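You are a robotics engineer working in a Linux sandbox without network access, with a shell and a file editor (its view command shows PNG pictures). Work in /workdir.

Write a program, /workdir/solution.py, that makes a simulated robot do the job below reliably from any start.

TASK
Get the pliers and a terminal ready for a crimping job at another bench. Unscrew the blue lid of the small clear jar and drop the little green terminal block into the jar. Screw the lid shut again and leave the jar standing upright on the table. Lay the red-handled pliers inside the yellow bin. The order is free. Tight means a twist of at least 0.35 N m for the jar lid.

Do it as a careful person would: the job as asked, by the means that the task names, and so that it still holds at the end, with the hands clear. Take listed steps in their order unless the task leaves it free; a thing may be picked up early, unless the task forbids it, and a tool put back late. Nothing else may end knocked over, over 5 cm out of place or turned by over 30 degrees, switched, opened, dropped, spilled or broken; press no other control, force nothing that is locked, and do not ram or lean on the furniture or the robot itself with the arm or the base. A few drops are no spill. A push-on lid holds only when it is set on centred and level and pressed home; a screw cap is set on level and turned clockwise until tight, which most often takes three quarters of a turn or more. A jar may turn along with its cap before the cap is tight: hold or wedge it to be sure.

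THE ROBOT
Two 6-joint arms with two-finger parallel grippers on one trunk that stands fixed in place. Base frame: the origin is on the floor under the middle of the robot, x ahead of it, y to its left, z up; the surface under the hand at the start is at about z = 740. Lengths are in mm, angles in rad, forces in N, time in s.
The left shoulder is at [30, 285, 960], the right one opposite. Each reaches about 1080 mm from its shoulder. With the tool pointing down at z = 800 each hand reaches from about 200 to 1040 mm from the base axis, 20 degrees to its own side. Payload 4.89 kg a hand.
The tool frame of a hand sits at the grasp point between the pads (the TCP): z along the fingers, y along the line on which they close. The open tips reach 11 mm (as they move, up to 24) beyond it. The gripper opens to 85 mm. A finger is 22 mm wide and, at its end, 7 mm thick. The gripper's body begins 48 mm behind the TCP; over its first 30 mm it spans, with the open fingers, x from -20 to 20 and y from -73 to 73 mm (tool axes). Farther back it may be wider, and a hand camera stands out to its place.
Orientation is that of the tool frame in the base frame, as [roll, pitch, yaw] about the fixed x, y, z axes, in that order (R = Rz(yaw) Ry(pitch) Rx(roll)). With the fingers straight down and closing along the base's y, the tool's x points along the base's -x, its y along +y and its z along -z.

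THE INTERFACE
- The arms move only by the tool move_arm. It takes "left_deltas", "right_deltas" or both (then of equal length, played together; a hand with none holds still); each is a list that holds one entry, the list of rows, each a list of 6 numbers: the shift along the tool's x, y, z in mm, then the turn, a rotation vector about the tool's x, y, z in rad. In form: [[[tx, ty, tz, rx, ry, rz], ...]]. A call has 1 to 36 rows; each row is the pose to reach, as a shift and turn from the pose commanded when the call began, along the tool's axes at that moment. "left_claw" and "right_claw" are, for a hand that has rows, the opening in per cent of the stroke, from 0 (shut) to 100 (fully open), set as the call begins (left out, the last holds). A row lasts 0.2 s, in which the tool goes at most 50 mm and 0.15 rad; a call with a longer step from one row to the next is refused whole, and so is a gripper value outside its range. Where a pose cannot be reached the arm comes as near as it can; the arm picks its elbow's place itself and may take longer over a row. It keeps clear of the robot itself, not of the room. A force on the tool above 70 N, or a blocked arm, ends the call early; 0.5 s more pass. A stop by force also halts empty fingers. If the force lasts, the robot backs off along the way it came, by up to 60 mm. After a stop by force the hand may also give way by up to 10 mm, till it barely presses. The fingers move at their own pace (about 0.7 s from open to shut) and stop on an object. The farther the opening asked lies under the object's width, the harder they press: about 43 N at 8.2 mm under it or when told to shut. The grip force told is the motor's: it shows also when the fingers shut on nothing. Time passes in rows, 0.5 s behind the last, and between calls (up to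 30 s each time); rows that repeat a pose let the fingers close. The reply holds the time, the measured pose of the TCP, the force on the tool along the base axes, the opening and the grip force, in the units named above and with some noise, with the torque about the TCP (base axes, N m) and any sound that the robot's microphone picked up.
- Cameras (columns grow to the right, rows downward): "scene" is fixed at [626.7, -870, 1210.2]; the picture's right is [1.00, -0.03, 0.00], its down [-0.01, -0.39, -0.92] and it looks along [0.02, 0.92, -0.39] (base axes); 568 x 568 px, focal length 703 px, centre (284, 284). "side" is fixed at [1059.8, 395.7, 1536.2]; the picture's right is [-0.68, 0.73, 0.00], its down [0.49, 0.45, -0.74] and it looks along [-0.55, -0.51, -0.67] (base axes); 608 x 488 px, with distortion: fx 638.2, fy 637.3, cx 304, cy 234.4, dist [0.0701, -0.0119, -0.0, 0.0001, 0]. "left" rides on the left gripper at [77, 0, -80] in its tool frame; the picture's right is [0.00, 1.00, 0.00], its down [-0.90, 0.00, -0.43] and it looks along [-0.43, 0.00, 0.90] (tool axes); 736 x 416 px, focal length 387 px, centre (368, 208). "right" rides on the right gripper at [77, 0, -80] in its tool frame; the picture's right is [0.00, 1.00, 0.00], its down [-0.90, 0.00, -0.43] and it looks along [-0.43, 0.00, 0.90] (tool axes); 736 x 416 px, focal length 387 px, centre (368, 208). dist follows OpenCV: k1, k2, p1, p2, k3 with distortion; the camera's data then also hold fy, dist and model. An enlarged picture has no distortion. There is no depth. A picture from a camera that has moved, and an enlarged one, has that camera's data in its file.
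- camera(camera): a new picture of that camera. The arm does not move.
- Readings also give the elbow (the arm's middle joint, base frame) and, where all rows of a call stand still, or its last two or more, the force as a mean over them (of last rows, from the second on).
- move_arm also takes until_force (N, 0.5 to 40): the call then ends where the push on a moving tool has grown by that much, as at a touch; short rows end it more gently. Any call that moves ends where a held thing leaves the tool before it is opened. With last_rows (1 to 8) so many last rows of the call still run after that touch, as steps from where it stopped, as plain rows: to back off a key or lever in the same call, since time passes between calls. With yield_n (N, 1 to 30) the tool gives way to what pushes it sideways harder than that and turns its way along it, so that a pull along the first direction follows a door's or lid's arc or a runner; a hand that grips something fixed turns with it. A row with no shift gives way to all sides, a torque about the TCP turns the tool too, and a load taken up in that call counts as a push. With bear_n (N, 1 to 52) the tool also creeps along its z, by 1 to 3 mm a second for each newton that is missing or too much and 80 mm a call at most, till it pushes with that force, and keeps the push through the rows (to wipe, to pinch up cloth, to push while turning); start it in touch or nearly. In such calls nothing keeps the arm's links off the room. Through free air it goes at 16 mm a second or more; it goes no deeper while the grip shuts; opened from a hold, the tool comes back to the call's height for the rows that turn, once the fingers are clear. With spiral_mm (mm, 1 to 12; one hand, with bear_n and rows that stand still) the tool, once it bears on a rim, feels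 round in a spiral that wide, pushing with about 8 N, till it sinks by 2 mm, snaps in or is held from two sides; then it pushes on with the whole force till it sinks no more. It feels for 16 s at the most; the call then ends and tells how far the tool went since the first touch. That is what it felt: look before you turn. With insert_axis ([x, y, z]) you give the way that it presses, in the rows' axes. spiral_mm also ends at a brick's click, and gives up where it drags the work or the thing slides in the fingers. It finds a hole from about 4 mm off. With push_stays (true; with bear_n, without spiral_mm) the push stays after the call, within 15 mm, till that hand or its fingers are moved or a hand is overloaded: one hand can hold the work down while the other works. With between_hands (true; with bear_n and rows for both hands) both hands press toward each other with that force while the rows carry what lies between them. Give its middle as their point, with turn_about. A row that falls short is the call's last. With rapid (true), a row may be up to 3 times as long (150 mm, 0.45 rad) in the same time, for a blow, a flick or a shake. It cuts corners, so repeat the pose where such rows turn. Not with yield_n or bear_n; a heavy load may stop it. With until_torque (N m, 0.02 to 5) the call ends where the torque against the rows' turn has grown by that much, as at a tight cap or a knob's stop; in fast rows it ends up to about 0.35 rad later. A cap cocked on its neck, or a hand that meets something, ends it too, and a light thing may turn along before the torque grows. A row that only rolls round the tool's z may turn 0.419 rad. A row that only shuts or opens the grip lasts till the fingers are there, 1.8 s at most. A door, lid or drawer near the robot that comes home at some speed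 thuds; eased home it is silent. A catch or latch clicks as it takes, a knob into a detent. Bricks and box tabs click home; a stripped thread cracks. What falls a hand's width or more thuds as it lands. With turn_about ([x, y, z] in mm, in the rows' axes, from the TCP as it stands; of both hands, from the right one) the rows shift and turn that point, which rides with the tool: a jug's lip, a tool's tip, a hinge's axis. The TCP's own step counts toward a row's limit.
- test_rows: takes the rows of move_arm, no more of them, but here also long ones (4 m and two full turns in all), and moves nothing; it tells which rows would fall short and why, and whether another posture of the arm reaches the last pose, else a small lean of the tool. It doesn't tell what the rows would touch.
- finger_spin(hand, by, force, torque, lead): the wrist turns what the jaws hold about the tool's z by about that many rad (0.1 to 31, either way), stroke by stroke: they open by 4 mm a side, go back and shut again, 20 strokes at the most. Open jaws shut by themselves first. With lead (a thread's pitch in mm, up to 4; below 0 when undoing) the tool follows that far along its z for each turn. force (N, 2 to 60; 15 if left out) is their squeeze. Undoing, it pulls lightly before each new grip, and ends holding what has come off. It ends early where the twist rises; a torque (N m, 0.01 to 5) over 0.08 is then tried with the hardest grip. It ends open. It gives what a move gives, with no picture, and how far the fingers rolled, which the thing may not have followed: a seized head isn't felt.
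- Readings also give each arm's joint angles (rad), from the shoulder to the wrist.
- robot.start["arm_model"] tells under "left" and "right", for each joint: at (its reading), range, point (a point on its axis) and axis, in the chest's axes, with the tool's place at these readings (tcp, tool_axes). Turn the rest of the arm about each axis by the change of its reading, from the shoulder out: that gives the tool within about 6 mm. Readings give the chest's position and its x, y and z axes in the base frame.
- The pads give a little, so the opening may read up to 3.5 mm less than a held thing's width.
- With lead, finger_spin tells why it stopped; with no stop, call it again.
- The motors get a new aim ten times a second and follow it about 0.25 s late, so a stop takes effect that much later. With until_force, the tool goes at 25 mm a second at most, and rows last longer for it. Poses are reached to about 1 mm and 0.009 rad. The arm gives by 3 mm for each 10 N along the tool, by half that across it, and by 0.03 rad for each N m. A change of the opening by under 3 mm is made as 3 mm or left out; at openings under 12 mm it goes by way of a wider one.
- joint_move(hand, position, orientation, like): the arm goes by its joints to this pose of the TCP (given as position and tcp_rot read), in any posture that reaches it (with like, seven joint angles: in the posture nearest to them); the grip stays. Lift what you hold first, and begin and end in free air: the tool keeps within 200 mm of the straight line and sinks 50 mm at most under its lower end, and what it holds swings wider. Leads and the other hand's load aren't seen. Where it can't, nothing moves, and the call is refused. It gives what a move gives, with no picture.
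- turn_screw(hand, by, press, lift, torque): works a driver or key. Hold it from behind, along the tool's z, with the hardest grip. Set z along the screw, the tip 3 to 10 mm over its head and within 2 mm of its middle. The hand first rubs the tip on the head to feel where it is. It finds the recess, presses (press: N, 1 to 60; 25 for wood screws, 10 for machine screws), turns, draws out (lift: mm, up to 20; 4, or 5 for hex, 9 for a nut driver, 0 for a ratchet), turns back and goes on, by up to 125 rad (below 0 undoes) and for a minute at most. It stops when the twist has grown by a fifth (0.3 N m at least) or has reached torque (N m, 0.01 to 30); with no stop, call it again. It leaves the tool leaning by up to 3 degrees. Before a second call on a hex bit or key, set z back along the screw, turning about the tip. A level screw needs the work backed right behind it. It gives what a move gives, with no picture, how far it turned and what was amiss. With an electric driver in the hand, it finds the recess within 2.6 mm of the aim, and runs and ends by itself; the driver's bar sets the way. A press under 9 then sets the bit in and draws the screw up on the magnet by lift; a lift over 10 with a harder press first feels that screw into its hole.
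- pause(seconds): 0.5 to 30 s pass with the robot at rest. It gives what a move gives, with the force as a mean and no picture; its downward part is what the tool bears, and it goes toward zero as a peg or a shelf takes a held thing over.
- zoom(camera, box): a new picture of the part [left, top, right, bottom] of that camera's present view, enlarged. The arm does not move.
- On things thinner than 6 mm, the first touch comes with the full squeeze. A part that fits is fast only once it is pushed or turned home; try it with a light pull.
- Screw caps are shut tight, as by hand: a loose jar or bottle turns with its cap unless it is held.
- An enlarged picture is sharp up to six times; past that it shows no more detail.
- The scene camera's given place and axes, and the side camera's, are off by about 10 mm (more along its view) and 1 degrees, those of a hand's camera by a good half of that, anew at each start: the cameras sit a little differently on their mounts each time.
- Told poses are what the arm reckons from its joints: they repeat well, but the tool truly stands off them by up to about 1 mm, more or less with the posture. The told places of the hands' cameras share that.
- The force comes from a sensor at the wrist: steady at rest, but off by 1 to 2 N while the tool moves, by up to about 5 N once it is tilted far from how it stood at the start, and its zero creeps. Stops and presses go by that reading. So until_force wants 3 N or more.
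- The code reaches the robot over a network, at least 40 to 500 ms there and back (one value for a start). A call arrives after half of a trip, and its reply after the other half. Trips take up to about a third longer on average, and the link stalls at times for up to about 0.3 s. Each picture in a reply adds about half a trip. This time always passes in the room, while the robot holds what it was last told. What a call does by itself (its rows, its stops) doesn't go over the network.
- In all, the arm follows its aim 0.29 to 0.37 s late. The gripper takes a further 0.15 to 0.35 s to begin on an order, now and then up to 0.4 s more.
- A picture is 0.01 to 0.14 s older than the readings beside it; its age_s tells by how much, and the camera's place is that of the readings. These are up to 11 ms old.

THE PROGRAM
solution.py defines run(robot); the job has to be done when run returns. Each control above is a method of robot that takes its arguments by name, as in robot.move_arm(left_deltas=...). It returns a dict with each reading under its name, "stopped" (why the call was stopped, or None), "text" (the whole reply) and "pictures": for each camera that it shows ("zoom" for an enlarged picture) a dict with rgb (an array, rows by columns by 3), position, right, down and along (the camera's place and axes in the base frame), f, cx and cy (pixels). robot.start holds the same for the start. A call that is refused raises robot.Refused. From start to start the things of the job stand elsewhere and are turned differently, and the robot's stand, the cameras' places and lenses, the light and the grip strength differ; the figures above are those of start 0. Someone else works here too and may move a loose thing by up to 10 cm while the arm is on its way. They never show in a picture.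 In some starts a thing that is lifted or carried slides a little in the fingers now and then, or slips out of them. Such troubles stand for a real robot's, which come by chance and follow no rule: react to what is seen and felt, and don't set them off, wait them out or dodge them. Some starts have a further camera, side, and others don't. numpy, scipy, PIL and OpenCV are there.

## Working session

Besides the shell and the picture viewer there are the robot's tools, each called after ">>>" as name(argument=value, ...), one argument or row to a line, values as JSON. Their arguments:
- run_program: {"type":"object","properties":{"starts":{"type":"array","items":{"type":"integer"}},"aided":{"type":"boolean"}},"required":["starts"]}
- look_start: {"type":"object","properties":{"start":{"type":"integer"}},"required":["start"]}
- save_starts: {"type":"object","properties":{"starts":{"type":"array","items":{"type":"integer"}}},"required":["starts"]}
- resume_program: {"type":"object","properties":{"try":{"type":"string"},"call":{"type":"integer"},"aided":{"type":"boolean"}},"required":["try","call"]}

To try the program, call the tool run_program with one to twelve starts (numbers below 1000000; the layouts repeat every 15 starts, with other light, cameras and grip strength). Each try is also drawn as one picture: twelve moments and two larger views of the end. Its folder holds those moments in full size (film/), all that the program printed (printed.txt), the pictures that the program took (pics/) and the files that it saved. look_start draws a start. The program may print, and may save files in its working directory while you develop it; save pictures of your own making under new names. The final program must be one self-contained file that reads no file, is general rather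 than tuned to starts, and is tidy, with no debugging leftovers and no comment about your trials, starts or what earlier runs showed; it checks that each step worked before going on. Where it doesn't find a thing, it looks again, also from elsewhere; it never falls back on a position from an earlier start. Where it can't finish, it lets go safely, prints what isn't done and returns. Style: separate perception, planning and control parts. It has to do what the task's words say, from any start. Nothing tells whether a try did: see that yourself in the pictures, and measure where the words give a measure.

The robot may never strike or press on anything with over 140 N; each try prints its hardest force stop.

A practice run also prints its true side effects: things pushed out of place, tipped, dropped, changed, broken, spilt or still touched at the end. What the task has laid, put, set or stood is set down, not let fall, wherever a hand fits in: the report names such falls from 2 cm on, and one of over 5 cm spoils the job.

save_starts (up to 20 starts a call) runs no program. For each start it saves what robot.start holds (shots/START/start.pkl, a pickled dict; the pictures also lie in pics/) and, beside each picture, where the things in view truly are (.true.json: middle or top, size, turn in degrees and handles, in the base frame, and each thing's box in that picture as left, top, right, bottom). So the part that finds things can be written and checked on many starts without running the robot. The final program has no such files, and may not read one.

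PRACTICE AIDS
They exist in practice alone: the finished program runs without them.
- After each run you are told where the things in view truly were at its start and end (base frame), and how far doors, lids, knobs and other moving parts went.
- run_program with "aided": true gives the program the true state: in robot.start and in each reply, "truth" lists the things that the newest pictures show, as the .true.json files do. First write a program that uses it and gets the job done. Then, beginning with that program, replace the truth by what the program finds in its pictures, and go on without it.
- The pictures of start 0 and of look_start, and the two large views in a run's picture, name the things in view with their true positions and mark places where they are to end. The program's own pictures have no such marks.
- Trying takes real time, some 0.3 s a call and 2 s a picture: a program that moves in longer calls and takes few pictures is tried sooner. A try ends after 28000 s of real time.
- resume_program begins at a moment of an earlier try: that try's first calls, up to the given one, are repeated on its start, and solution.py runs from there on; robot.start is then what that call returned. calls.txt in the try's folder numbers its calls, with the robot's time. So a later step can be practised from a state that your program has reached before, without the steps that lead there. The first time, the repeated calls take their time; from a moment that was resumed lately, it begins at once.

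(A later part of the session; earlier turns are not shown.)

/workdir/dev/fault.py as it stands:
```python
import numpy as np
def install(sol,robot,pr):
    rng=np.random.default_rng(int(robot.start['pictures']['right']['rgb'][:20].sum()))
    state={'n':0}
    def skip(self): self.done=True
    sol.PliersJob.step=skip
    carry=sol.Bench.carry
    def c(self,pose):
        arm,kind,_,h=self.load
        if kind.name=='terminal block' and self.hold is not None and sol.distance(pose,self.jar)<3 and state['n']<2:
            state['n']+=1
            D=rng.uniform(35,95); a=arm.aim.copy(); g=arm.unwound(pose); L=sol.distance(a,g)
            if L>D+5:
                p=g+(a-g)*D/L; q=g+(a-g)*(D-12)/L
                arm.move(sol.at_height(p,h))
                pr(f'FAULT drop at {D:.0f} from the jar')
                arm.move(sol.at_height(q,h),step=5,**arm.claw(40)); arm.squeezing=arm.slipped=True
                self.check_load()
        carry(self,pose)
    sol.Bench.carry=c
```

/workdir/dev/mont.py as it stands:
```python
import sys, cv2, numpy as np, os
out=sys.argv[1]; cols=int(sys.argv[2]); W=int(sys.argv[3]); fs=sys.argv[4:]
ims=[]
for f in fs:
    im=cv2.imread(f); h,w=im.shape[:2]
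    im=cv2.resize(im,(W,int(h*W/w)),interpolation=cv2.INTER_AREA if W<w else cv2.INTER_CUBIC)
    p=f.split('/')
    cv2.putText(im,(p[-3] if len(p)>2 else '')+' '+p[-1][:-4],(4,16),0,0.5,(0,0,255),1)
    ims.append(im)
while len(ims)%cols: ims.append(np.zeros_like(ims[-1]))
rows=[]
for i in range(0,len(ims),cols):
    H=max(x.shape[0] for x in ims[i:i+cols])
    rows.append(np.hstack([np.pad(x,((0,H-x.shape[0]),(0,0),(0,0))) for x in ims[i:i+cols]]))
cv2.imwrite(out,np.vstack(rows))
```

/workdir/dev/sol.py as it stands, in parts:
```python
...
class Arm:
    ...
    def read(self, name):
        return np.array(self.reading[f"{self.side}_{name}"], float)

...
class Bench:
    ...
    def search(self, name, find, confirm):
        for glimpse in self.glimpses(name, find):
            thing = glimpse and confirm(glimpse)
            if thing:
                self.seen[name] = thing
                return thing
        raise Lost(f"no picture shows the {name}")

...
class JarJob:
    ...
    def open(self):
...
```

```bash
cd /workdir; cat dev/lg.sh dev/after.sh; python3 dev/rep.py 023; dev/after.sh 023_start1021 FAULT 90 170 | cut -c1-190 | head -130
```

```text
#!/bin/sh
# usage: lg.sh run from to
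grep -v "test_rows.*every row" /workdir/runs/$1/log.txt | awk -v a=$2 -v b=$3 '$1 ~ /^[0-9]+$/ {n=$1} n>=a && n<=b' | sed -E "s/(left|right) joints allow[^]]*]//; s/travel>move/tm/; s/ camera (left|right) .*/ \1/; s/[{}']//g; s/(\.[0-9][0-9])[0-9]+/\1/g; s/np.float64//g; s/Thing\(place=//; s/, /,/g; s/ +/ /g; s/until_//" | cut -c1-${4:-170}
#!/bin/sh
# usage: after.sh run pattern nlines width
awk -v p="$2" '$0 ~ p {f=1} f' /workdir/runs/$1/log.txt | grep -v -E "test_rows|look (left|right)|>look |park>travel|find_bin|view_bin" | sed -E "s/(left|right) joints allow[^]]*]//; s/travel>move/tm/; s/[{}']//g; s/(\.[0-9][0-9])[0-9]+/\1/g; s/np.float64//g; s/Thing\(place=//; s/, /,/g; s/ +/ /g; s/until_//; s/ T=\[[^]]*\]//" | head -${3:-40} | cut -c1-${4:-150}
023_start1016 twist ['0.57'] spirals 0 Fmax 4.9 NOT DONE
   138 take>pick>rise the terminal block slipped out of the fingers. 1.5s [521, -160, 765]->[521, -160, 838] terminal block [520, -161, 745] -90.0 0
   158 take>pick>grip the grip missed the terminal block.
   182 step>fill the terminal block slipped out of the fingers. 5.7s [443, -115, 766]->[609, -62, 852] terminal block [564, -27, 744] -172.0 90
   198 take>pick>lower the fingers met something on their way down to 
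   225 pick>hover>lower the terminal block kept moving.
   241 take>pick>lower the fingers met something on their way down to 
   256 take>pick>lower the fingers met something on their way down to 
   271 take>pick>lower the fingers met something on their way down to 
   308 pick>hover>lower the terminal block kept moving.
   348 pick>hover>lower the terminal block kept moving.
   388 pick>hover>lower the terminal block kept moving.
   428 pick>hover>lower the terminal block kept moving.
023_start1017 twist ['0.58'] spirals 0 Fmax 4.6 
   142 step>fill the terminal block slipped out of the fingers. 6.4s [519, -158, 765]->[629, -65, 851] terminal block [625, -71, 798] 131.0 37
   294 step>fill the terminal block slipped out of the fingers. 6.3s [517, -158, 765]->[603, -87, 850] terminal block [593, -93, 807] -56.0 89
023_start1018 twist ['0.5'] spirals 0 Fmax 5.3 
   144 step>fill the terminal block slipped out of the fingers. 5.9s [570, -57, 765]->[660, 18, 850] terminal block [632, 66, 744] 124.0 90
023_start1019 twist ['0.45'] spirals 0 Fmax 3.1 
   145 step>fill the terminal block slipped out of the fingers. 5.9s [468, -62, 766]->[558, 15, 852] terminal block [574, 105, 744] 129.0 90
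023_start1020 twist ['0.58'] spirals 0 Fmax 5.0 NOT DONE
   145 step>fill the terminal block slipped out of the fingers. 5.8s [520, -110, 765]->[619, -25, 852] terminal block [517, -5, 756] 26.0 90
   164 take>pick>lower the fingers met something on their way down to 
   191 pick>hover>lower the terminal block kept moving.
   219 pick>hover>lower the terminal block kept moving.
   247 pick>hover>lower the terminal block kept moving.
   275 pick>hover>lower the terminal block kept moving.
   303 pick>hover>lower the terminal block kept moving.
   331 pick>hover>lower the terminal block kept moving.
   359 pick>hover>lower the terminal block kept moving.
   387 pick>hover>lower the terminal block kept moving.
   415 pick>hover>lower the terminal block kept moving.
   443 pick>hover>lower the terminal block kept moving.
023_start1021 twist [] spirals 0 Fmax 43.2 NOT DONE
   140 step>fill the terminal block slipped out of the fingers. 5.8s [518, -110, 765]->[622, -24, 851] terminal block [577, 65, 748] -69.0 90
   163 take>pick>lower the fingers met something on their way down to 
   178 take>pick>lower the fingers met something on their way down to 
   193 take>pick>lower the fingers met something on their way down to 
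   208 take>pick>lower the fingers met something on their way down to 
   239 bring_near>pick>lower the fingers met something on their way down to 
   272 bring_near>pick>lower the fingers met something on their way down to 
   277 step>hold>lower the hand met something on its way down to the j
   282 step>hold>lower the hand met something on its way down to the j
   287 step>hold>lower the hand met something on its way down to the j
   292 step>hold>lower the hand met something on its way down to the j
   297 step>hold>lower the hand met something on its way down to the j
   302 step>hold>lower the hand met something on its way down to the j
   307 step>hold>lower the hand met something on its way down to the j
   312 step>hold>lower the hand met something on its way down to the j
023_start1022 twist ['0.57'] spirals 0 Fmax 5.7 NOT DONE
   80 set_down>carry>travel the terminal block slipped out of the fingers. 5.4s [741, -113, 765]->[544, -110, 852] terminal block [584, -109, 745] 61.0 0
   164 step>fill the terminal block slipped out of the fingers. 5.7s [519, -110, 765]->[612, -32, 851] terminal block [531, 54, 748] -60.0 90
   187 pick>hover>lower the last look does not show the terminal block.
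   199 pick>hover>lower the last look does not show the terminal block.
   211 pick>hover>lower the last look does not show the terminal block.
   223 pick>hover>lower the last look does not show the terminal block.
   235 pick>hover>lower the last look does not show the terminal block.
   247 pick>hover>lower the last look does not show the terminal block.
   259 pick>hover>lower the last look does not show the terminal block.
   271 pick>hover>lower the last look does not show the terminal block.
   283 pick>hover>lower the last look does not show the terminal block.
   295 pick>hover>lower the last look does not show the terminal block.
023_start1023 twist ['0.6'] spirals 0 Fmax 4.2 
   144 step>fill the terminal block slipped out of the fingers. 6.4s [471, -60, 765]->[580, 34, 851] terminal block [504, -8, 745] -152.0 180
   168 step>fill the terminal block slipped out of the fingers. 6.1s [504, -7, 765]->[578, 37, 851] terminal block [523, 28, 744] -159.0 90
 >>> FAULT drop at 48 from the jar
140 step>fill left left_claw: 47.05 t=237.2 [622.9,-24.1,851.9] h=135.1 l=0.2 F=[0.3,0.3,0.9] gap=40.0 
 * terminal block [577.0,65.0,748.0] -69.0 90
 >>> Trouble: the terminal block slipped out of the fingers.
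141 clear_hands>grip left left_claw: 63.52 t=238.8 [622.9,-24.1,851.9] h=135.1 l=0.2 F=[0.4,0.0,1.0] gap=54.0 
142 clear_hands>rise left t=240.8 [623.2,-23.9,929.6] h=135.1 l=0.2 F=[0.7,0.0,-0.8] gap=54.0 
144 review>look_at>travel left left_claw: 100.0 t=244.2 [657.8,-53.8,926.0] h=97.2 l=22.1 F=[0.0,-0.3,0.4] gap=84.8 
147 confirm>look_at>travel left left_claw: 100.0 t=248.0 [665.0,-57.5,936.2] h=141.6 l=22.1 F=[0.2,0.1,0.1] gap=84.8 
 = find_terminal ([577.46, 63. ,739.51]),yaw=(1.90),spread=0.0)
150 confirm>look_at>travel left left_claw: 100.0 t=250.5 [621.1,32.5,936.8] h=145.3 l=22.2 F=[0.2,0.0,0.2] gap=84.8 
 = find_terminal ([574.34, 64.12,739.51]),yaw=(0.33),spread=0.0)
154 pick>hover>travel left left_claw: 32.94 t=255.1 [574.5,64.4,889.5] h=-161.0 l=0.4 F=[0.1,-0.3,0.0] gap=28.4 
155 pick>hover>lower left force: 6 t=259.1 [574.6,64.4,820.3] h=-161.0 l=0.4 F=[0.1,0.8,0.9] gap=28.4 
 = find_terminal ([580.15, 66.13,739.51]),yaw=(0.33),spread=0.0)
158 pick>hover>travel left left_claw: 32.94 t=261.3 [580.9,66.7,889.4] h=-161.0 l=0.4 F=[-0.1,-0.2,-0.6] gap=28.4 
159 pick>hover>lower left force: 6 t=265.3 [579.8,65.7,820.7] h=-161.0 l=0.4 F=[-0.1,0.2,0.7] gap=28.4 
 = find_terminal ([580.03, 66.06,739.51]),yaw=(3.46),spread=0.0)
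162 take>pick>hover left left_claw: 32.94 t=267.1 [579.9,65.7,820.8] h=-161.5 l=0.4 F=[0.4,0.2,0.5] gap=28.4 
163 take>pick>lower left force: 4.0 t=269.9 [580.3,65.6,781.0] h=-161.5 l=0.3 F=[1.0,-0.1,1.0] gap=28.4 stopped in row 5 (left hand): the force on the tool changed by as 
 >>> Trouble: the fingers met something on their way down to the terminal block.
164 clear_hands>rise left t=272.3 [579.7,65.9,929.4] h=-161.5 l=0.2 F=[0.8,0.0,0.1] gap=28.4 
166 review>look_at>travel left left_claw: 100.0 t=277.3 [656.6,-53.7,925.4] h=97.0 l=22.0 F=[-0.2,0.2,0.7] gap=85.2 
169 confirm>look_at>travel left left_claw: 100.0 t=281.2 [624.7,36.1,936.3] h=145.7 l=22.4 F=[0.6,1.0,0.8] gap=85.2 
 = find_terminal ([574.24, 64.1 ,739.51]),yaw=(0.31),spread=0.0)
173 pick>hover>travel left left_claw: 20.0 t=285.7 [574.0,64.1,889.5] h=-161.9 l=0.2 F=[-0.7,0.0,-0.4] gap=17.2 
174 pick>hover>lower left force: 6 t=289.7 [574.0,64.2,821.0] h=-162.0 l=0.2 F=[0.5,0.3,1.1] gap=17.2 
 = find_terminal ([579.74, 65.78,739.51]),yaw=(0.30),spread=0.0)
177 take>pick>hover left left_claw: 20.0 t=291.5 [580.1,65.7,820.2] h=-162.6 l=0.1 F=[0.7,-0.3,-0.3] gap=17.2 
178 take>pick>lower left force: 4.0 t=294.2 [579.8,65.6,781.0] h=-162.6 l=0.2 F=[-0.4,0.3,0.5] gap=17.2 stopped in row 5 (left hand): the force on the tool changed by as 
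 >>> Trouble: the fingers met something on their way down to the terminal block.
179 clear_hands>rise left t=296.6 [579.9,65.8,929.7] h=-162.6 l=0.1 F=[0.4,0.2,-0.2] gap=17.2 
181 review>look_at>travel left left_claw: 100.0 t=301.7 [656.8,-53.4,925.6] h=97.1 l=21.9 F=[-0.2,0.4,0.4] gap=85.2 
184 confirm>look_at>travel left left_claw: 100.0 t=305.6 [624.2,35.3,936.6] h=145.4 l=22.2 F=[0.2,0.0,0.7] gap=85.2 
 = find_terminal ([574.3 , 64.11,739.51]),yaw=(0.33),spread=0.0)
188 pick>hover>travel left left_claw: 41.17 t=309.7 [574.3,64.1,889.8] h=109.3 l=0.2 F=[0.6,0.5,0.5] gap=34.8 
189 pick>hover>lower left force: 6 t=312.7 [575.3,63.7,842.4] h=109.3 l=0.3 F=[0.9,0.0,2.6] gap=34.8 stopped in row 6 (left hand): the force on the tool changed by as muc
 = find_terminal ([575.2 , 62.82,739.51]),yaw=(0.35),spread=0.0)
192 take>pick>hover left left_claw: 41.17 t=314.5 [576.8,62.0,839.5] h=110.2 l=3.8 F=[-4.5,-1.6,39.9] gap=36.0 
 * parts jar [650.0,0.0,776.0] -91.0 1
 * parts bin [634.0,218.0,804.0] 22.0 1
193 take>pick>lower left force: 4.0 t=315.7 [577.3,61.7,839.4] h=110.3 l=4.5 F=[0.1,-0.8,2.6] gap=34.8 stopped in row 1 (left hand): the force on the tool changed by as m
 * parts jar [651.0,0.0,775.0] -91.0 0
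 * parts bin [634.0,218.0,802.0] 22.0 0
 >>> Trouble: the fingers met something on their way down to the terminal block.
194 clear_hands>rise left t=317.7 [577.5,62.3,928.8] h=110.3 l=3.9 F=[0.2,-0.2,-0.4] gap=34.8 
196 review>look_at>travel left left_claw: 100.0 t=320.7 [657.8,-53.4,925.8] h=97.3 l=22.0 F=[-0.5,-0.6,-0.1] gap=84.8 
199 confirm>look_at>travel left left_claw: 100.0 t=324.6 [619.1,32.6,935.8] h=145.3 l=21.9 F=[0.5,0.3,0.5] gap=84.8 
 = find_terminal ([574.32, 64.33,739.51]),yaw=(0.32),spread=0.0)
203 pick>hover>travel left left_claw: 28.23 t=328.7 [574.5,63.5,890.1] h=108.9 l=0.1 F=[0.7,-0.6,-0.3] gap=23.6 
204 pick>hover>lower left force: 6 t=331.7 [574.4,64.6,843.4] h=108.8 l=0.0 F=[1.7,0.7,0.9] gap=23.6 stopped in row 7 (left hand): the force on the tool changed by as muc
 = find_terminal ([579.44, 64.39,739.51]),yaw=(0.33),spread=0.0)
207 take>pick>hover left left_claw: 28.23 t=333.5 [581.5,62.4,840.8] h=109.5 l=3.6 F=[-8.7,-1.4,43.2] gap=23.2 
 * parts jar [650.0,0.0,776.0] -91.0 1
 * parts bin [637.0,217.0,804.0] 23.0 1
208 take>pick>lower left force: 4.0 t=334.7 [582.5,62.4,840.2] h=109.5 l=4.4 F=[0.5,-0.6,0.9] gap=23.6 stopped in row 1 (left hand): the force on the tool changed by as m
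 * parts jar [651.0,0.0,775.0] -91.0 0
 * parts bin [637.0,218.0,802.0] 23.0 0
 >>> Trouble: the fingers met something on their way down to the terminal block.
209 clear_hands>rise left t=336.7 [582.2,62.4,929.3] h=109.5 l=3.9 F=[0.9,-0.4,0.0] gap=23.6 
211 review>look_at>travel left left_claw: 100.0 t=339.5 [657.8,-53.3,926.1] h=97.5 l=22.1 F=[-0.5,-0.1,1.2] gap=85.2 
214 confirm>look_at>travel left left_claw: 100.0 t=343.4 [623.2,33.6,936.7] h=145.5 l=21.8 F=[0.4,0.1,0.4] gap=85.2 
 = find_terminal ([574.25, 64.29,739.51]),yaw=(0.33),spread=0.0)
217 take>release>grip right right_claw: 100.0 t=349.5 [651.4,-9.0,778.7] h=97.4 l=71.8 F=[-1.7,-0.4,1.6] gap=85.2 
218 take>release>rise right t=351.9 [651.2,-8.8,930.9] h=97.4 l=71.8 F=[-1.2,-0.7,2.1] gap=85.2 
221 confirm>look_at>travel left left_claw: 100.0 t=361.1 [618.9,34.6,936.4] h=145.4 l=21.9 F=[0.4,1.0,-0.4] gap=85.2 
 = find_terminal ([574.43, 64.06,739.51]),yaw=(3.47),spread=0.0)
226 choose_spot>look_at>travel right right_claw: 100.0 t=369.2 [567.0,-78.5,1034.2] h=-146.0 l=21.9 F=[-0.3,-1.1,0.3] gap=85.2 
230 pick>hover>travel right right_claw: 32.94 t=372.6 [574.9,63.7,890.4] h=-160.6 l=0.3 F=[0.0,-0.5,1.0] gap=28.1 
231 pick>hover>lower right force: 6 t=376.6 [574.8,63.5,820.8] h=-160.6 l=0.3 F=[0.2,-0.1,1.0] gap=28.1 
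 = find_terminal ([580.81, 65.28,739.51]),yaw=(0.33),spread=0.0)
234 pick>hover>travel right right_claw: 32.94 t=378.9 [580.7,64.8,890.4] h=-160.6 l=0.3 F=[0.2,-0.3,0.5] gap=28.1 
235 pick>hover>lower right force: 6 t=382.9 [580.9,65.2,820.9] h=-160.6 l=0.3 F=[-0.1,-0.3,1.1] gap=28.1 
 = find_terminal ([581.08, 65.33,739.51]),yaw=(0.34),spread=0.0)
238 bring_near>pick>hover right right_claw: 32.94 t=384.7 [580.8,65.1,819.8] h=-160.1 l=0.3 F=[0.3,-0.3,1.0] gap=28.1 
239 bring_near>pick>lower right force: 4.0 t=387.5 [581.8,65.5,780.8] h=-160.1 l=0.3 F=[0.3,0.1,1.6] gap=28.1 stopped in row 5 (right hand): the force on the tool changed
 >>> Trouble: the fingers met something on their way down to the terminal block.
240 clear_hands>rise right t=389.9 [580.8,66.4,929.8] h=-160.1 l=0.3 F=[-0.2,-0.5,0.7] gap=28.1 
242 step>hold>travel right right_claw: 100.0 t=396.3 [656.0,-46.7,840.6] h=97.4 l=71.6 F=[-1.8,-0.5,2.2] gap=85.2 
243 step>hold right t=397.6 [650.8,-7.6,843.8] h=97.4 l=71.6 F=[-1.2,-0.9,2.0] gap=85.2 
244 step>hold>lower right force: 5 t=401.3 [651.1,-7.7,778.3] h=97.3 l=71.6 F=[-1.6,-0.5,2.3] gap=85.2 
245 step>hold>grip right right_claw: 0.0 t=403.7 [651.1,-7.7,778.4] h=97.4 l=71.6 F=[-1.7,-0.5,2.4] gap=59.2 
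247 confirm>look_at>travel left left_claw: 100.0 t=407.8 [624.2,34.5,935.2] h=145.6 l=22.0 F=[0.9,0.4,0.1] gap=85.2 
 * parts jar [651.0,-1.0,775.0] -91.0 0
 = find_terminal ([574.35, 64.03,739.51]),yaw=(0.31),spread=0.0)
250 take>release>grip right right_claw: 100.0 t=413.9 [651.3,-8.2,778.3] h=97.3 l=71.6 F=[-1.6,-0.1,2.1] gap=84.8 
251 take>release>rise right t=416.3 [650.8,-8.0,930.9] h=97.4 l=71.6 F=[-1.5,0.0,2.1] gap=85.2 
254 confirm>look_at>travel left left_claw: 100.0 t=425.5 [618.8,32.6,938.1] h=145.4 l=21.9 F=[-0.3,0.4,0.7] gap=85.2 
 = find_terminal ([574.46, 64.32,739.51]),yaw=(3.45),spread=0.0)
259 choose_spot>look_at>travel right right_claw: 100.0 t=433.6 [566.6,-79.0,1034.0] h=-146.1 l=22.3 F=[-0.3,-0.7,-0.1] gap=85.2 
263 pick>hover>travel right right_claw: 20.0 t=437.1 [574.6,63.8,890.6] h=-162.2 l=0.2 F=[0.2,-0.4,1.0] gap=17.2 
```

```bash
cd /workdir; dev/lg.sh 023_start1021 263 280 170 | grep -v test_rows | head -50; echo ------; dev/after.sh 023_start1016 "FAULT" 42 150; grep "jar lid" runs/023_start1016/log.txt | tail -1
```

```text
263 pick>hover>travel right right_claw: 20.0 t=437.1 [574.6,63.8,890.6] h=-162.2 l=0.2 F=[0.2,-0.4,1.0] T=[0.01,0.0,0.01] gap=17.2 
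264 pick>hover>lower right force: 6 t=441.1 [574.6,63.6,820.1] h=-162.2 l=0.2 F=[0.1,-0.3,1.0] T=[0.02,0.0,0.02] gap=17.2 
265 pick>hover>look right
 = find_terminal ([580.62, 65.11,739.51]),yaw=(0.33),spread=0.0)
267 pick>hover>travel right right_claw: 20.0 t=443.4 [580.3,65.0,890.7] h=-160.6 l=0.2 F=[-0.1,0.1,0.3] T=[-0.04,-0.01,0.01] gap=17.2 
268 pick>hover>lower right force: 6 t=447.5 [580.7,65.1,820.5] h=-160.6 l=0.2 F=[0.1,-0.3,0.9] T=[0.03,0.0,0.02] gap=17.2 
 * parts jar [654.0,-91.0,775.0] -91.0 0
269 pick>hover>look right
 = find_terminal ([581.04, 65.15,739.51]),yaw=(0.33),spread=0.0)
271 bring_near>pick>hover right right_claw: 20.0 t=449.3 [580.7,65.1,820.5] h=-160.6 l=0.2 F=[0.1,-0.3,0.9] T=[0.02,0.0,0.03] gap=17.2 
272 bring_near>pick>lower right force: 4.0 t=452.1 [581.7,65.1,780.9] h=-160.6 l=0.2 F=[0.1,0.3,1.1] T=[-0.03,-0.02,0.03] gap=17.2 stopped in row 5 (right hand): the forc
 * parts bin [637.0,219.0,802.0] 23.0 0
 >>> Trouble: the fingers met something on their way down to the terminal block.
273 clear_hands>rise right t=454.5 [581.0,64.9,930.2] h=-160.6 l=0.2 F=[-0.1,-0.1,0.7] T=[-0.01,-0.02,0.02] gap=17.2 
275 step>hold>travel right right_claw: 100.0 t=460.9 [656.6,-47.3,840.4] h=97.5 l=71.8 F=[-1.7,-0.5,2.1] T=[-0.05,0.02,-0.21] gap=85.2 
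276 step>hold right t=462.1 [650.9,-7.5,843.6] h=97.5 l=71.7 F=[-1.3,-0.6,2.2] T=[-0.06,0.05,-0.15] gap=85.2 
277 step>hold>lower right force: 5 t=463.7 [651.2,-7.9,832.9] h=97.4 l=71.6 F=[-1.3,-0.5,3.0] T=[-0.12,0.02,-0.14] gap=85.2 stopped in row 3 (right hand): the force on th
 * parts jar [655.0,-91.0,775.0] -91.0 0
 >>> Trouble: the hand met something on its way down to the jar.
278 clear_hands>rise right t=465.7 [650.8,-7.3,930.4] h=97.6 l=71.8 F=[-1.5,-0.5,2.1] T=[-0.04,0.04,-0.18] gap=85.2 
280 step>hold>travel right right_claw: 100.0 t=467.9 [656.1,-46.8,840.6] h=97.5 l=71.8 F=[-1.4,-0.4,2.6] T=[-0.12,0.03,-0.17] gap=85.2 
------
 >>> FAULT drop at 54 from the jar
182 step>fill left left_claw: 47.05 t=288.9 [609.8,-62.6,852.9] h=133.8 l=0.3 F=[-0.3,0.4,-0.7] gap=40.0 
 * terminal block [564.0,-27.0,744.0] -172.0 90
 >>> Trouble: the terminal block slipped out of the fingers.
183 clear_hands>grip left left_claw: 63.52 t=290.5 [609.8,-62.6,852.8] h=133.8 l=0.3 F=[-0.4,0.4,-0.8] gap=54.0 
184 clear_hands>rise left t=292.4 [609.3,-62.3,930.4] h=133.8 l=0.3 F=[0.1,0.6,-0.9] gap=54.0 
186 review>look_at>travel left left_claw: 100.0 t=295.8 [653.9,-102.1,927.6] h=94.5 l=21.7 F=[0.7,2.4,-1.2] gap=84.8 
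189 confirm>look_at>travel left left_claw: 100.0 t=298.9 [649.9,-98.1,936.6] h=139.0 l=22.0 F=[0.6,1.9,-1.1] gap=84.8 
 = find_terminal ([564.16,-26.45,740.34]),yaw=(0.15),spread=0.0)
193 pick>hover>travel left left_claw: 32.94 t=302.9 [564.3,-26.7,889.8] h=-171.0 l=0.4 F=[0.3,1.0,-0.5] gap=28.0 
194 pick>hover>lower left force: 6 t=306.9 [564.5,-26.6,822.1] h=-171.0 l=0.4 F=[0.0,0.8,-0.2] gap=28.0 
 = find_terminal ([563.14,-26.8 ,740.34]),yaw=(3.15),spread=0.0)
197 take>pick>hover left left_claw: 32.94 t=308.6 [563.4,-27.3,820.9] h=-178.8 l=0.4 F=[0.3,0.7,-0.6] gap=28.0 
198 take>pick>lower left force: 4.0 t=311.4 [562.8,-27.0,775.9] h=-178.8 l=0.4 F=[0.5,0.7,0.6] gap=28.0 stopped in row 6 (left hand): the force on the
 >>> Trouble: the fingers met something on their way down to the terminal block.
199 clear_hands>rise left t=314.0 [562.3,-27.0,930.4] h=-178.8 l=0.4 F=[0.4,0.8,-1.1] gap=28.0 
201 review>look_at>travel left left_claw: 100.0 t=318.5 [653.7,-103.4,927.4] h=94.4 l=21.6 F=[1.0,2.7,-1.2] gap=84.8 
204 confirm>look_at>travel left left_claw: 100.0 t=321.7 [603.4,-63.0,937.1] h=138.6 l=21.9 F=[0.7,2.1,-1.0] gap=84.8 
 = find_terminal ([564.5 ,-26.48,740.34]),yaw=(0.13),spread=0.0)
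208 pick>hover>travel left left_claw: 20.0 t=325.7 [563.8,-26.8,890.1] h=-172.0 l=0.1 F=[0.6,0.9,-0.1] gap=17.2 
209 pick>hover>lower left force: 6 t=329.6 [564.7,-26.2,820.9] h=-172.0 l=0.1 F=[0.4,0.8,-0.1] gap=17.2 
 = find_terminal ([565.32,-24.2 ,740.34]),yaw=(1.76),spread=0.0)
212 pick>hover>travel left left_claw: 20.0 t=334.7 [565.9,-24.3,889.8] h=101.3 l=0.2 F=[0.1,0.9,-0.6] gap=17.2 
213 pick>hover>lower left force: 6 t=338.6 [565.6,-24.0,821.7] h=101.3 l=0.2 F=[0.2,0.8,-0.4] gap=17.2 
 = find_terminal ([564.07,-26.74,740.34]),yaw=(0.11),spread=0.0)
216 pick>hover>travel left left_claw: 20.0 t=343.6 [563.7,-26.7,890.5] h=-173.3 l=0.1 F=[0.4,0.8,-0.4] gap=17.2 
217 pick>hover>lower left force: 6 t=347.6 [563.9,-26.6,821.1] h=-173.3 l=0.1 F=[0.5,0.9,-0.2] gap=17.2 
 = find_terminal ([565.25,-24.14,740.34]),yaw=(1.74),spread=0.0)
220 pick>hover>travel left left_claw: 20.0 t=352.6 [565.5,-24.1,890.6] h=99.9 l=0.2 F=[0.5,0.7,-0.4] gap=17.2 
221 pick>hover>lower left force: 6 t=356.6 [565.5,-24.2,820.7] h=99.9 l=0.2 F=[0.5,0.5,-0.2] gap=17.2 
 = find_terminal ([563.97,-26.61,740.34]),yaw=(0.13),spread=0.0)
224 pick>hover>travel left left_claw: 20.0 t=361.6 [563.5,-26.0,890.1] h=-172.1 l=0.3 F=[0.4,0.9,-0.3] gap=17.2 
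225 pick>hover>lower left force: 6 t=365.6 [564.4,-27.2,821.4] h=-172.1 l=0.3 F=[0.3,0.4,-0.1] gap=17.2 
 = find_terminal ([565.31,-24.18,740.34]),yaw=(1.74),spread=0.0)
 >>> Trouble: the terminal block kept moving.
227 clear_hands>rise left t=368.1 [564.5,-27.0,930.4] h=-172.1 l=0.3 F=[0.3,0.7,-1.0] gap=17.2 
229 review>look_at>travel left left_claw: 100.0 t=372.8 [654.4,-103.2,927.4] h=94.6 l=21.7 F=[1.0,2.6,-0.9] gap=85.3 
232 confirm>look_at>travel left left_claw: 100.0 t=375.9 [605.8,-59.6,937.1] h=138.9 l=21.8 F=[1.2,1.5,-1.2] gap=85.3 
 = find_terminal ([564.11,-26.2 ,740.34]),yaw=(3.28),spread=0.0)
236 pick>hover>travel left left_claw: 20.0 t=379.9 [563.9,-26.9,889.7] h=-171.8 l=0.1 F=[0.1,0.4,-0.3] gap=16.8 
237 pick>hover>lower left force: 6 t=383.8 [564.3,-26.0,821.4] h=-171.8 l=0.1 F=[0.1,0.9,-0.2] gap=16.8 
 = find_terminal ([563.08,-27.18,740.34]),yaw=(3.13),spread=0.0)
        * jar lid [650.0, -50.0, 807.0] 0.0 0
```

```bash
cd /workdir; dev/after.sh 023_start1022 "FAULT" 22 150; grep "jar lid" runs/023_start1022/log.txt | head -20 | tail -8; cat dev/show.py
```

```text
 >>> FAULT drop at 61 from the jar
164 step>fill left left_claw: 47.05 t=272.7 [612.7,-32.5,851.6] h=130.6 l=0.1 F=[0.1,0.0,0.3] gap=40.0 
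 * terminal block [531.0,54.0,748.0] -60.0 90
 >>> Trouble: the terminal block slipped out of the fingers.
165 clear_hands>grip left left_claw: 63.52 t=274.4 [612.6,-32.6,851.6] h=130.6 l=0.1 F=[0.4,-0.2,0.6] gap=54.0 
166 clear_hands>rise left t=276.4 [612.2,-32.5,930.6] h=130.6 l=0.1 F=[0.5,0.3,0.4] gap=54.0 
168 review>look_at>travel left left_claw: 100.0 t=279.6 [656.7,-53.5,926.2] h=97.2 l=21.9 F=[0.3,-0.8,-0.2] gap=84.8 
171 confirm>look_at>travel left left_claw: 100.0 t=283.3 [654.1,-66.1,937.0] h=140.4 l=22.0 F=[-0.3,-1.0,-0.3] gap=84.8 
 = find_terminal None
175 glimpses>look_at>travel left left_claw: 100.0 t=286.5 [670.3,-32.1,1036.1] h=-179.6 l=22.1 F=[-0.6,-0.7,0.4] gap=84.8 
 = find_terminal ([529.69, 51.27,739.73]),yaw=(1.84),spread=0.0)
178 confirm>look_at>travel left left_claw: 100.0 t=289.8 [572.0,18.4,936.9] h=141.7 l=22.0 F=[-0.7,-1.2,0.4] gap=84.8 
 = find_terminal ([527.96, 53.84,739.73]),yaw=(0.24),spread=0.0)
182 pick>hover>travel left left_claw: 32.94 t=294.1 [528.2,54.3,889.1] h=-166.1 l=0.1 F=[0.6,0.7,0.5] gap=28.4 
183 pick>hover>lower left force: 6 t=295.3 [528.3,54.2,888.7] h=-166.1 l=0.3 F=[0.9,0.4,1.5] gap=28.4 stopped in row 2 (left hand): the force on the t
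 = find_terminal ([530.21, 53.87,739.73]),yaw=(3.36),spread=0.0)
186 pick>hover>travel left left_claw: 41.17 t=300.3 [530.4,54.1,889.9] h=102.4 l=0.1 F=[0.4,0.1,0.9] gap=35.2 
187 pick>hover>lower left force: 6 t=301.6 [530.8,54.0,888.4] h=102.4 l=0.1 F=[0.1,0.2,1.6] gap=35.2 stopped in row 2 (left hand): the force on the to
 = find_terminal None
 >>> Trouble: the last look does not show the terminal block.
189 clear_hands>rise left t=303.5 [529.8,53.5,929.3] h=102.4 l=0.1 F=[0.2,-0.3,0.0] gap=35.2 
191 review>look_at>travel left left_claw: 100.0 t=306.1 [655.7,-53.6,926.1] h=97.3 l=22.1 F=[0.0,-0.6,-0.4] gap=85.2 
        * jar lid [526.0, 9.0, 746.0] -77.0 1
        * jar lid [526.0, 9.0, 746.0] -77.0 0
        * jar lid [525.0, 9.0, 746.0] -77.0 1
        * jar lid [525.0, 9.0, 838.0] -77.0 1
        * jar lid [649.0, -1.0, 838.0] -63.0 1
        * jar lid [650.0, 0.0, 824.0] -63.0 1
        * jar lid [650.0, -1.0, 810.0] -63.0 0
        * jar lid [649.0, -1.0, 810.0] -137.0 1
import sys, subprocess
sys.path.insert(0,'/workdir/dev')
from io_ import *
fs=[]
for a in sys.argv[1:]:
    if 'start' in a: run=a
    else: fs.append(pic_of(run,int(a)))
c=2 if len(fs)<=4 else 3
subprocess.run(['python3','/workdir/dev/mont.py','/workdir/dev/a.png',str(c),'736' if c==2 else '620']+fs)
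```

```bash
cd /workdir; ls runs | sed 's/_.*//' | sort | uniq -c | tr '\n' ' '; for r in 010 011 012 013 014 015 016 017 018 019 020 021 022; do python3 dev/rep.py $r 2>/dev/null | grep -E "terminal block slipped" | sed "s/^/$r /"; done | cut -c1-200; cat dev/rep.py
```

```text
      1 002       1 003       1 004       1 005       1 006       4 007       1 008       1 009       1 010       3 011       6 012      10 016       6 017      12 018       1 019      12 020       6 021      12 022       8 023 011    179 take>pick>rise the terminal block slipped out of the fingers. 2.5s [519, -110, 766]->[519, -110, 930] 
011    252 bring_near>set_down>lower the terminal block slipped out of the fingers. 11.1s [894, -19, 766]->[567, -60, 828] 
011    337 take>pick>rise the terminal block slipped out of the fingers. 1.6s [570, -59, 765]->[570, -59, 838] 
012    164 carry>travel>command the terminal block slipped out of the fingers. 5.8s [715, -95, 766]->[526, -61, 930] 
012    183 pick>rise>command the terminal block slipped out of the fingers. 2.1s [555, -67, 766]->[554, -66, 908] 
012    280 carry>travel>command the terminal block slipped out of the fingers. 3.9s [470, -59, 765]->[517, -18, 929] 
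012    298 pick>rise>command the terminal block slipped out of the fingers. 1.9s [491, -43, 765]->[491, -43, 878] 
016    117 set_down>carry>travel the terminal block slipped out of the fingers. 4.4s [753, -161, 766]->[539, -113, 852] 
016    137 bring_near>pick>rise the terminal block slipped out of the fingers. 2.0s [593, -126, 766]->[592, -127, 852] 
016    171 set_down>carry>travel the terminal block slipped out of the fingers. 4.4s [688, -204, 766]->[508, -168, 852] 
016    193 set_down>carry>travel the terminal block slipped out of the fingers. 4.1s [573, -182, 766]->[469, -159, 852] 
022    146 set_down>carry>travel the terminal block slipped out of the fingers. 4.6s [857, -89, 765]->[781, -95, 850] terminal block [844, -48, 744] -37.0 90
import re,sys,glob
for d in sorted(glob.glob(f'/workdir/runs/{sys.argv[1]}_start*')):
    L=open(d+'/log.txt').read().split('\n'); out=[]; t0=None
    for i,l in enumerate(L):
        m=re.search(r't=([\d.]+) \[([^]]*)\]',l)
        if m and 'pick>grip' in l and '0.0}' in l: t0=float(m.group(1)); p0=m.group(2)
        if '>>> Trouble' in l:
            j=max(k for k in range(i) if ' t=' in L[k]); m=re.search(r't=([\d.]+) \[([^]]*)\]',L[j])
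            s=f"   {L[j].split()[0]} {L[j].split()[1]} {l.strip()[13:60]}"
            if "slipped" in l and t0:
                name='pliers' if 'pliers' in l else 'terminal' if 'terminal' in l else 'jar lid'
                nxt=next((x.strip() for x in L[j:] if '* '+name in x),'')
                s+=f" {float(m.group(1))-t0:.1f}s [{p0}]->[{m.group(2)}] {nxt[2:]}"
            out.append(re.sub(r'\.\d\b(?=[],])','',s))
    tw=[re.search(r'T=\[[^]]*, ([-\d.]+)\]',l).group(1) for l in L if 'build_twist' in l]
    sp=sum('feel_in' in l for l in L)
    fm=max(max(abs(float(x)) for x in re.search(r'F=\[([^]]*)\]',l).group(1).split(',')) for l in L if 'F=[' in l)
    print(d.split('/')[-1],'twist',tw[-1:],'spirals',sp,'Fmax',fm,'NOT DONE' if any('NOT DONE' in l for l in L) else '')
    for o in out: print(o)
```

```bash
cd /workdir; python3 dev/show.py 023_start1016 195 210 214 190 2>&1 | tail -2; cat dev/io_.py
```

```text
import json, glob, cv2, numpy as np, pickle
def load(f):
    c=json.load(open(f[:-4]+'.json')); c['rgb']=cv2.imread(f)[:,:,::-1].copy()
    for k in ('position','right','down','along'): c[k]=np.array(c[k],float)
    return c
def pics(run,cam):
    return [f for f in sorted(glob.glob(f'/workdir/runs/{run}/pics/*_{cam}.png'))]
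def shot(s):
    d=pickle.load(open(f'/workdir/shots/{s}/start.pkl','rb')); T={}
    for f in glob.glob(f'/workdir/shots/{s}/pics/*.true.json'):
        for t in json.load(open(f))['things']: T.setdefault(t['name'],t)
    return d,T
def pic_of(run,call):
    calls=[int(l.split()[0]) for l in open(f'/workdir/runs/{run}/calls.txt') if 'camera' in l.split()]
    F=[f for f in sorted(glob.glob(f'/workdir/runs/{run}/pics/*.png'),key=lambda f:int(f.split('/')[-1].split('_')[0])) if not f.split('/')[-1].startswith('000_')]
    return F[calls.index(call)]
def view_of(run,call):
    import sol,re
    f=pic_of(run,call); h=f[:-4].split('_')[-1]
    m=np.zeros(6); L=[l for l in open(f'/workdir/runs/{run}/log.txt') if '= calibrate' in l]
    if len(L)>=2: m=np.array(eval(re.search(r'\[[^]]*\]',L[0 if h=='right' else -1]).group(0)))
    return sol.View(load(f),sol.tint_of(load(f'/workdir/runs/{run}/pics/000_{h}.png')),m)
```

View /workdir/dev/a.png

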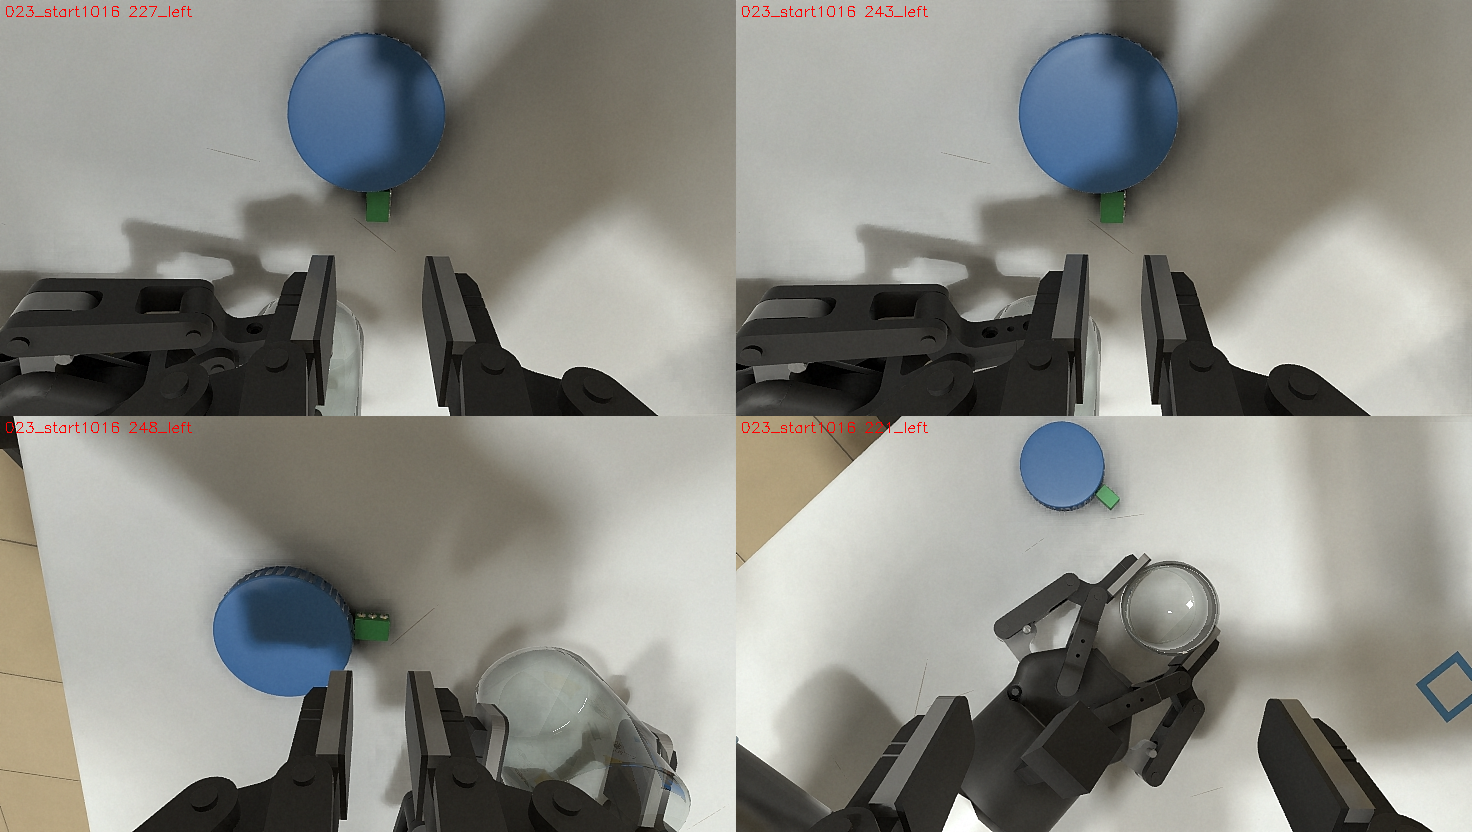

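```bash
cd /workdir; dev/lg.sh 023_start1016 136 176 150 | grep -v -E "test_rows|>look |look left" | head -50; cat dev/t_all.py | head -40; cat dev/ed.py
```

```text
136 fill>take>pick left t=221.7 [521.5,-160.8,766.0] h=90.4 l=0.1 F=[0.3,0.6,-0.7] T=[-0.08,0.05,0.0] gap=28.4 
137 take>pick>grip left left_claw: 0.0 t=223.4 [521.5,-160.8,765.9] h=90.4 l=0.1 F=[0.3,0.5,-1.0] T=[-0.08,0.05,-0.01] gap=8.0 
 * terminal block [522.0,-161.0,745.0] -90.0 0
138 take>pick>rise left t=224.9 [521.5,-160.7,838.0] h=90.4 l=0.3 F=[0.4,0.6,-1.2] T=[-0.1,0.05,-0.03] gap=0.0 stopped in row 5 (left hand): the held 
 * terminal block [520.0,-161.0,745.0] -90.0 0
 >>> Trouble: the terminal block slipped out of the fingers.
139 clear_hands>grip left left_claw: 16.47 t=226.5 [521.5,-160.6,837.7] h=90.4 l=0.1 F=[0.4,0.6,-1.1] T=[-0.1,0.04,-0.01] gap=14.0 
140 clear_hands>rise left t=228.4 [520.7,-160.2,930.4] h=90.4 l=0.1 F=[0.5,0.5,-0.9] T=[-0.08,0.06,-0.02] gap=14.0 
142 review>look_at>travel left left_claw: 100.0 t=231.0 [653.7,-102.6,927.4] h=94.5 l=21.9 F=[0.8,2.5,-1.2] T=[-0.29,0.05,0.06] gap=85.3 
146 confirm>look_at>travel left left_claw: 100.0 t=235.3 [574.3,-171.1,937.4] h=168.7 l=22.0 F=[0.3,1.4,-0.7] T=[-0.17,0.09,0.07] gap=85.3 
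 = find_terminal ([ 519.74,-160.47, 740.34]),yaw=(1.57),spread=0.0)
150 pick>hover>travel left left_claw: 32.94 t=240.1 [519.8,-161.4,889.0] h=90.6 l=0.2 F=[0.1,0.2,-0.4] T=[-0.04,0.01,-0.01] gap=28.4 
151 pick>hover>lower left force: 6 t=244.0 [520.4,-160.6,822.2] h=90.6 l=0.2 F=[0.1,0.7,-0.5] T=[-0.1,0.0,0.0] gap=28.4 
 = find_terminal ([ 520.05,-161.13, 740.34]),yaw=(1.57),spread=0.0)
154 take>pick>hover left left_claw: 32.94 t=245.6 [519.2,-160.6,821.0] h=90.6 l=0.2 F=[0.2,0.5,-0.7] T=[-0.07,0.03,-0.01] gap=28.4 
155 take>pick>lower left force: 4.0 t=249.7 [520.1,-161.4,764.1] h=90.6 l=0.2 F=[0.2,0.7,0.0] T=[-0.1,0.02,0.02] gap=28.4 stopped in row 12 (left hand
 * terminal block [443.0,-115.0,745.0] -90.0 0
156 fill>take>pick left t=250.9 [519.8,-161.4,766.3] h=90.6 l=0.2 F=[0.4,0.4,-0.6] T=[-0.07,0.07,-0.01] gap=28.4 
157 take>pick>grip left left_claw: 0.0 t=252.4 [519.8,-161.3,766.2] h=90.6 l=0.2 F=[0.3,0.5,-0.5] T=[-0.07,0.04,0.0] gap=0.0 
158 take>pick>grip left left_claw: 32.94 t=254.2 [519.8,-161.3,766.2] h=90.6 l=0.2 F=[0.3,0.2,-0.6] T=[-0.04,0.05,-0.01] gap=28.0 
 >>> Trouble: the grip missed the terminal block.
159 clear_hands>rise left t=256.7 [519.1,-160.9,930.9] h=90.6 l=0.2 F=[0.3,0.4,-0.7] T=[-0.05,0.03,-0.03] gap=28.0 
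161 review>look_at>travel left left_claw: 100.0 t=259.3 [653.0,-102.7,927.5] h=94.7 l=21.7 F=[1.0,2.3,-1.5] T=[-0.26,0.1,0.07] gap=85.3 
165 confirm>look_at>travel left left_claw: 100.0 t=263.6 [573.2,-172.4,936.7] h=168.5 l=21.6 F=[-0.1,1.5,-1.0] T=[-0.17,0.05,0.08] gap=85.3 
 = find_terminal ([ 442.64,-114.28, 740.34]),yaw=(1.72),spread=0.0)
168 confirm>look_at>travel left left_claw: 100.0 t=266.8 [473.9,-157.9,936.5] h=125.7 l=21.6 F=[1.0,2.3,-1.3] T=[-0.23,0.16,0.11] gap=85.3 
 = find_terminal ([ 443.1 ,-114.91, 740.34]),yaw=(1.56),spread=0.0)
172 pick>hover>travel left left_claw: 32.94 t=270.6 [443.0,-115.5,890.3] h=90.0 l=0.1 F=[0.4,0.5,-0.5] T=[-0.07,0.05,0.01] gap=28.0 
173 pick>hover>lower left force: 6 t=274.6 [442.9,-115.0,821.4] h=90.0 l=0.1 F=[0.2,0.3,-0.4] T=[-0.06,0.02,0.01] gap=28.0 
 = find_terminal ([ 443.26,-115.73, 740.34]),yaw=(1.57),spread=0.0)
176 take>pick>hover left left_claw: 32.94 t=276.2 [444.0,-115.3,820.7] h=90.0 l=0.1 F=[0.1,0.3,-0.3] T=[-0.06,0.01,-0.01] gap=28.0 
from io_ import *; from sol import *
import os,sys
bad=0
for s in sorted(map(int,os.listdir('../shots')))[int(sys.argv[1])::2]:
    d,T=shot(s)
    for h in ('right','left'):
        p=d['pictures'][h]; v=View(p,tint_of(p)); seen={t['name']:t for t in json.load(open(f'../shots/{s}/pics/000_{h}.true.json'))['things']}
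        for name,f in (('jar lid',lambda:find_lid(v,813,45)),('parts bin',lambda:find_bin(v,740)),('terminal block',lambda:find_terminal(v,740)),('pliers',lambda:find_pliers(v,740))):
            if name=='pliers' and h=='left': continue
            r=f(); t=T.get(name.replace('jar lid','parts jar'))
            if r is None:
                name=name.replace('jar lid','parts jar')
                if name in seen:
                    b=seen[name].get('box') or seen[name].get('picture_box')
                    if b and b[0]>6 and b[2]<730 and b[1]>6 and b[3]<275: print(s,h,name,'missed',b,flush=True)
            elif t is None or distance(r.place,t['centre'])>45: print(s,h,name,'WRONG',r.place.round(),t and t['centre'],flush=True)
H,G,P,L,C,T='0_head.py','1_geometry.py','2_perception.py','3_planning.py','4_control.py','5_task.py'
def sub(f,a,b):
    s=open('/workdir/dev/parts/'+f).read(); assert s.count(a)==1,(f,a,s.count(a)); open('/workdir/dev/parts/'+f,'w').write(s.replace(a,b))
def between(f,a,b,new):
    s=open('/workdir/dev/parts/'+f).read(); assert s.count(a)==1,(f,a,s.count(a)); i=s.index(a); j=s.index(b,i) if b else len(s); open('/workdir/dev/parts/'+f,'w').write(s[:i]+new+s[j:])
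```

```bash
cd /workdir/dev; mv fault.py fault_block.py; cat > ds_block.py <<'E'
import re,glob,pickle,numpy as np
out=[]
for d in sorted(glob.glob('/workdir/runs/0[0-9][0-9]_start*')):
    try: L=open(d+'/log.txt').read().split('\n')
    except: continue
    if not any('* terminal' in l for l in L) or int(d.split('/')[-1][:3])<17: continue
    truth=None; table=740
    for i,l in enumerate(L):
        m=re.match(r'\s+\* terminal block \[([^]]*)\] (\S+) (\S+)',l)
        if m: truth=(np.array(eval('['+m.group(1)+']')),float(m.group(2)),float(m.group(3)))
        m=re.match(r'(\d+) (\S+) camera',l)
        if m: call=int(m.group(1)); who=m.group(2)
        if '= find_terminal' in l and truth is not None and i and ' camera' in ' '.join(L[max(i-6,0):i]):
            m=re.search(r'\[ *([-\d.]+), +([-\d.]+) *, +([-\d.]+) *\]',l)
            if m: table=float(m.group(3))
            out.append((d.split('/')[-1],call,who,truth,table))
pickle.dump(out,open('/workdir/dev/ds_block.pkl','wb'))
from collections import Counter
print(len(out),Counter((round(t[3][0][2]),t[3][2]) for t in out))
E
python3 ds_block.py
```

```text
313 Counter({(745, 0.0): 115, (756, 90.0): 63, (744, 90.0): 58, (748, 90.0): 41, (798, 36.0): 15, (807, 89.0): 12, (798, 35.0): 6, (745, 180.0): 3})
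```

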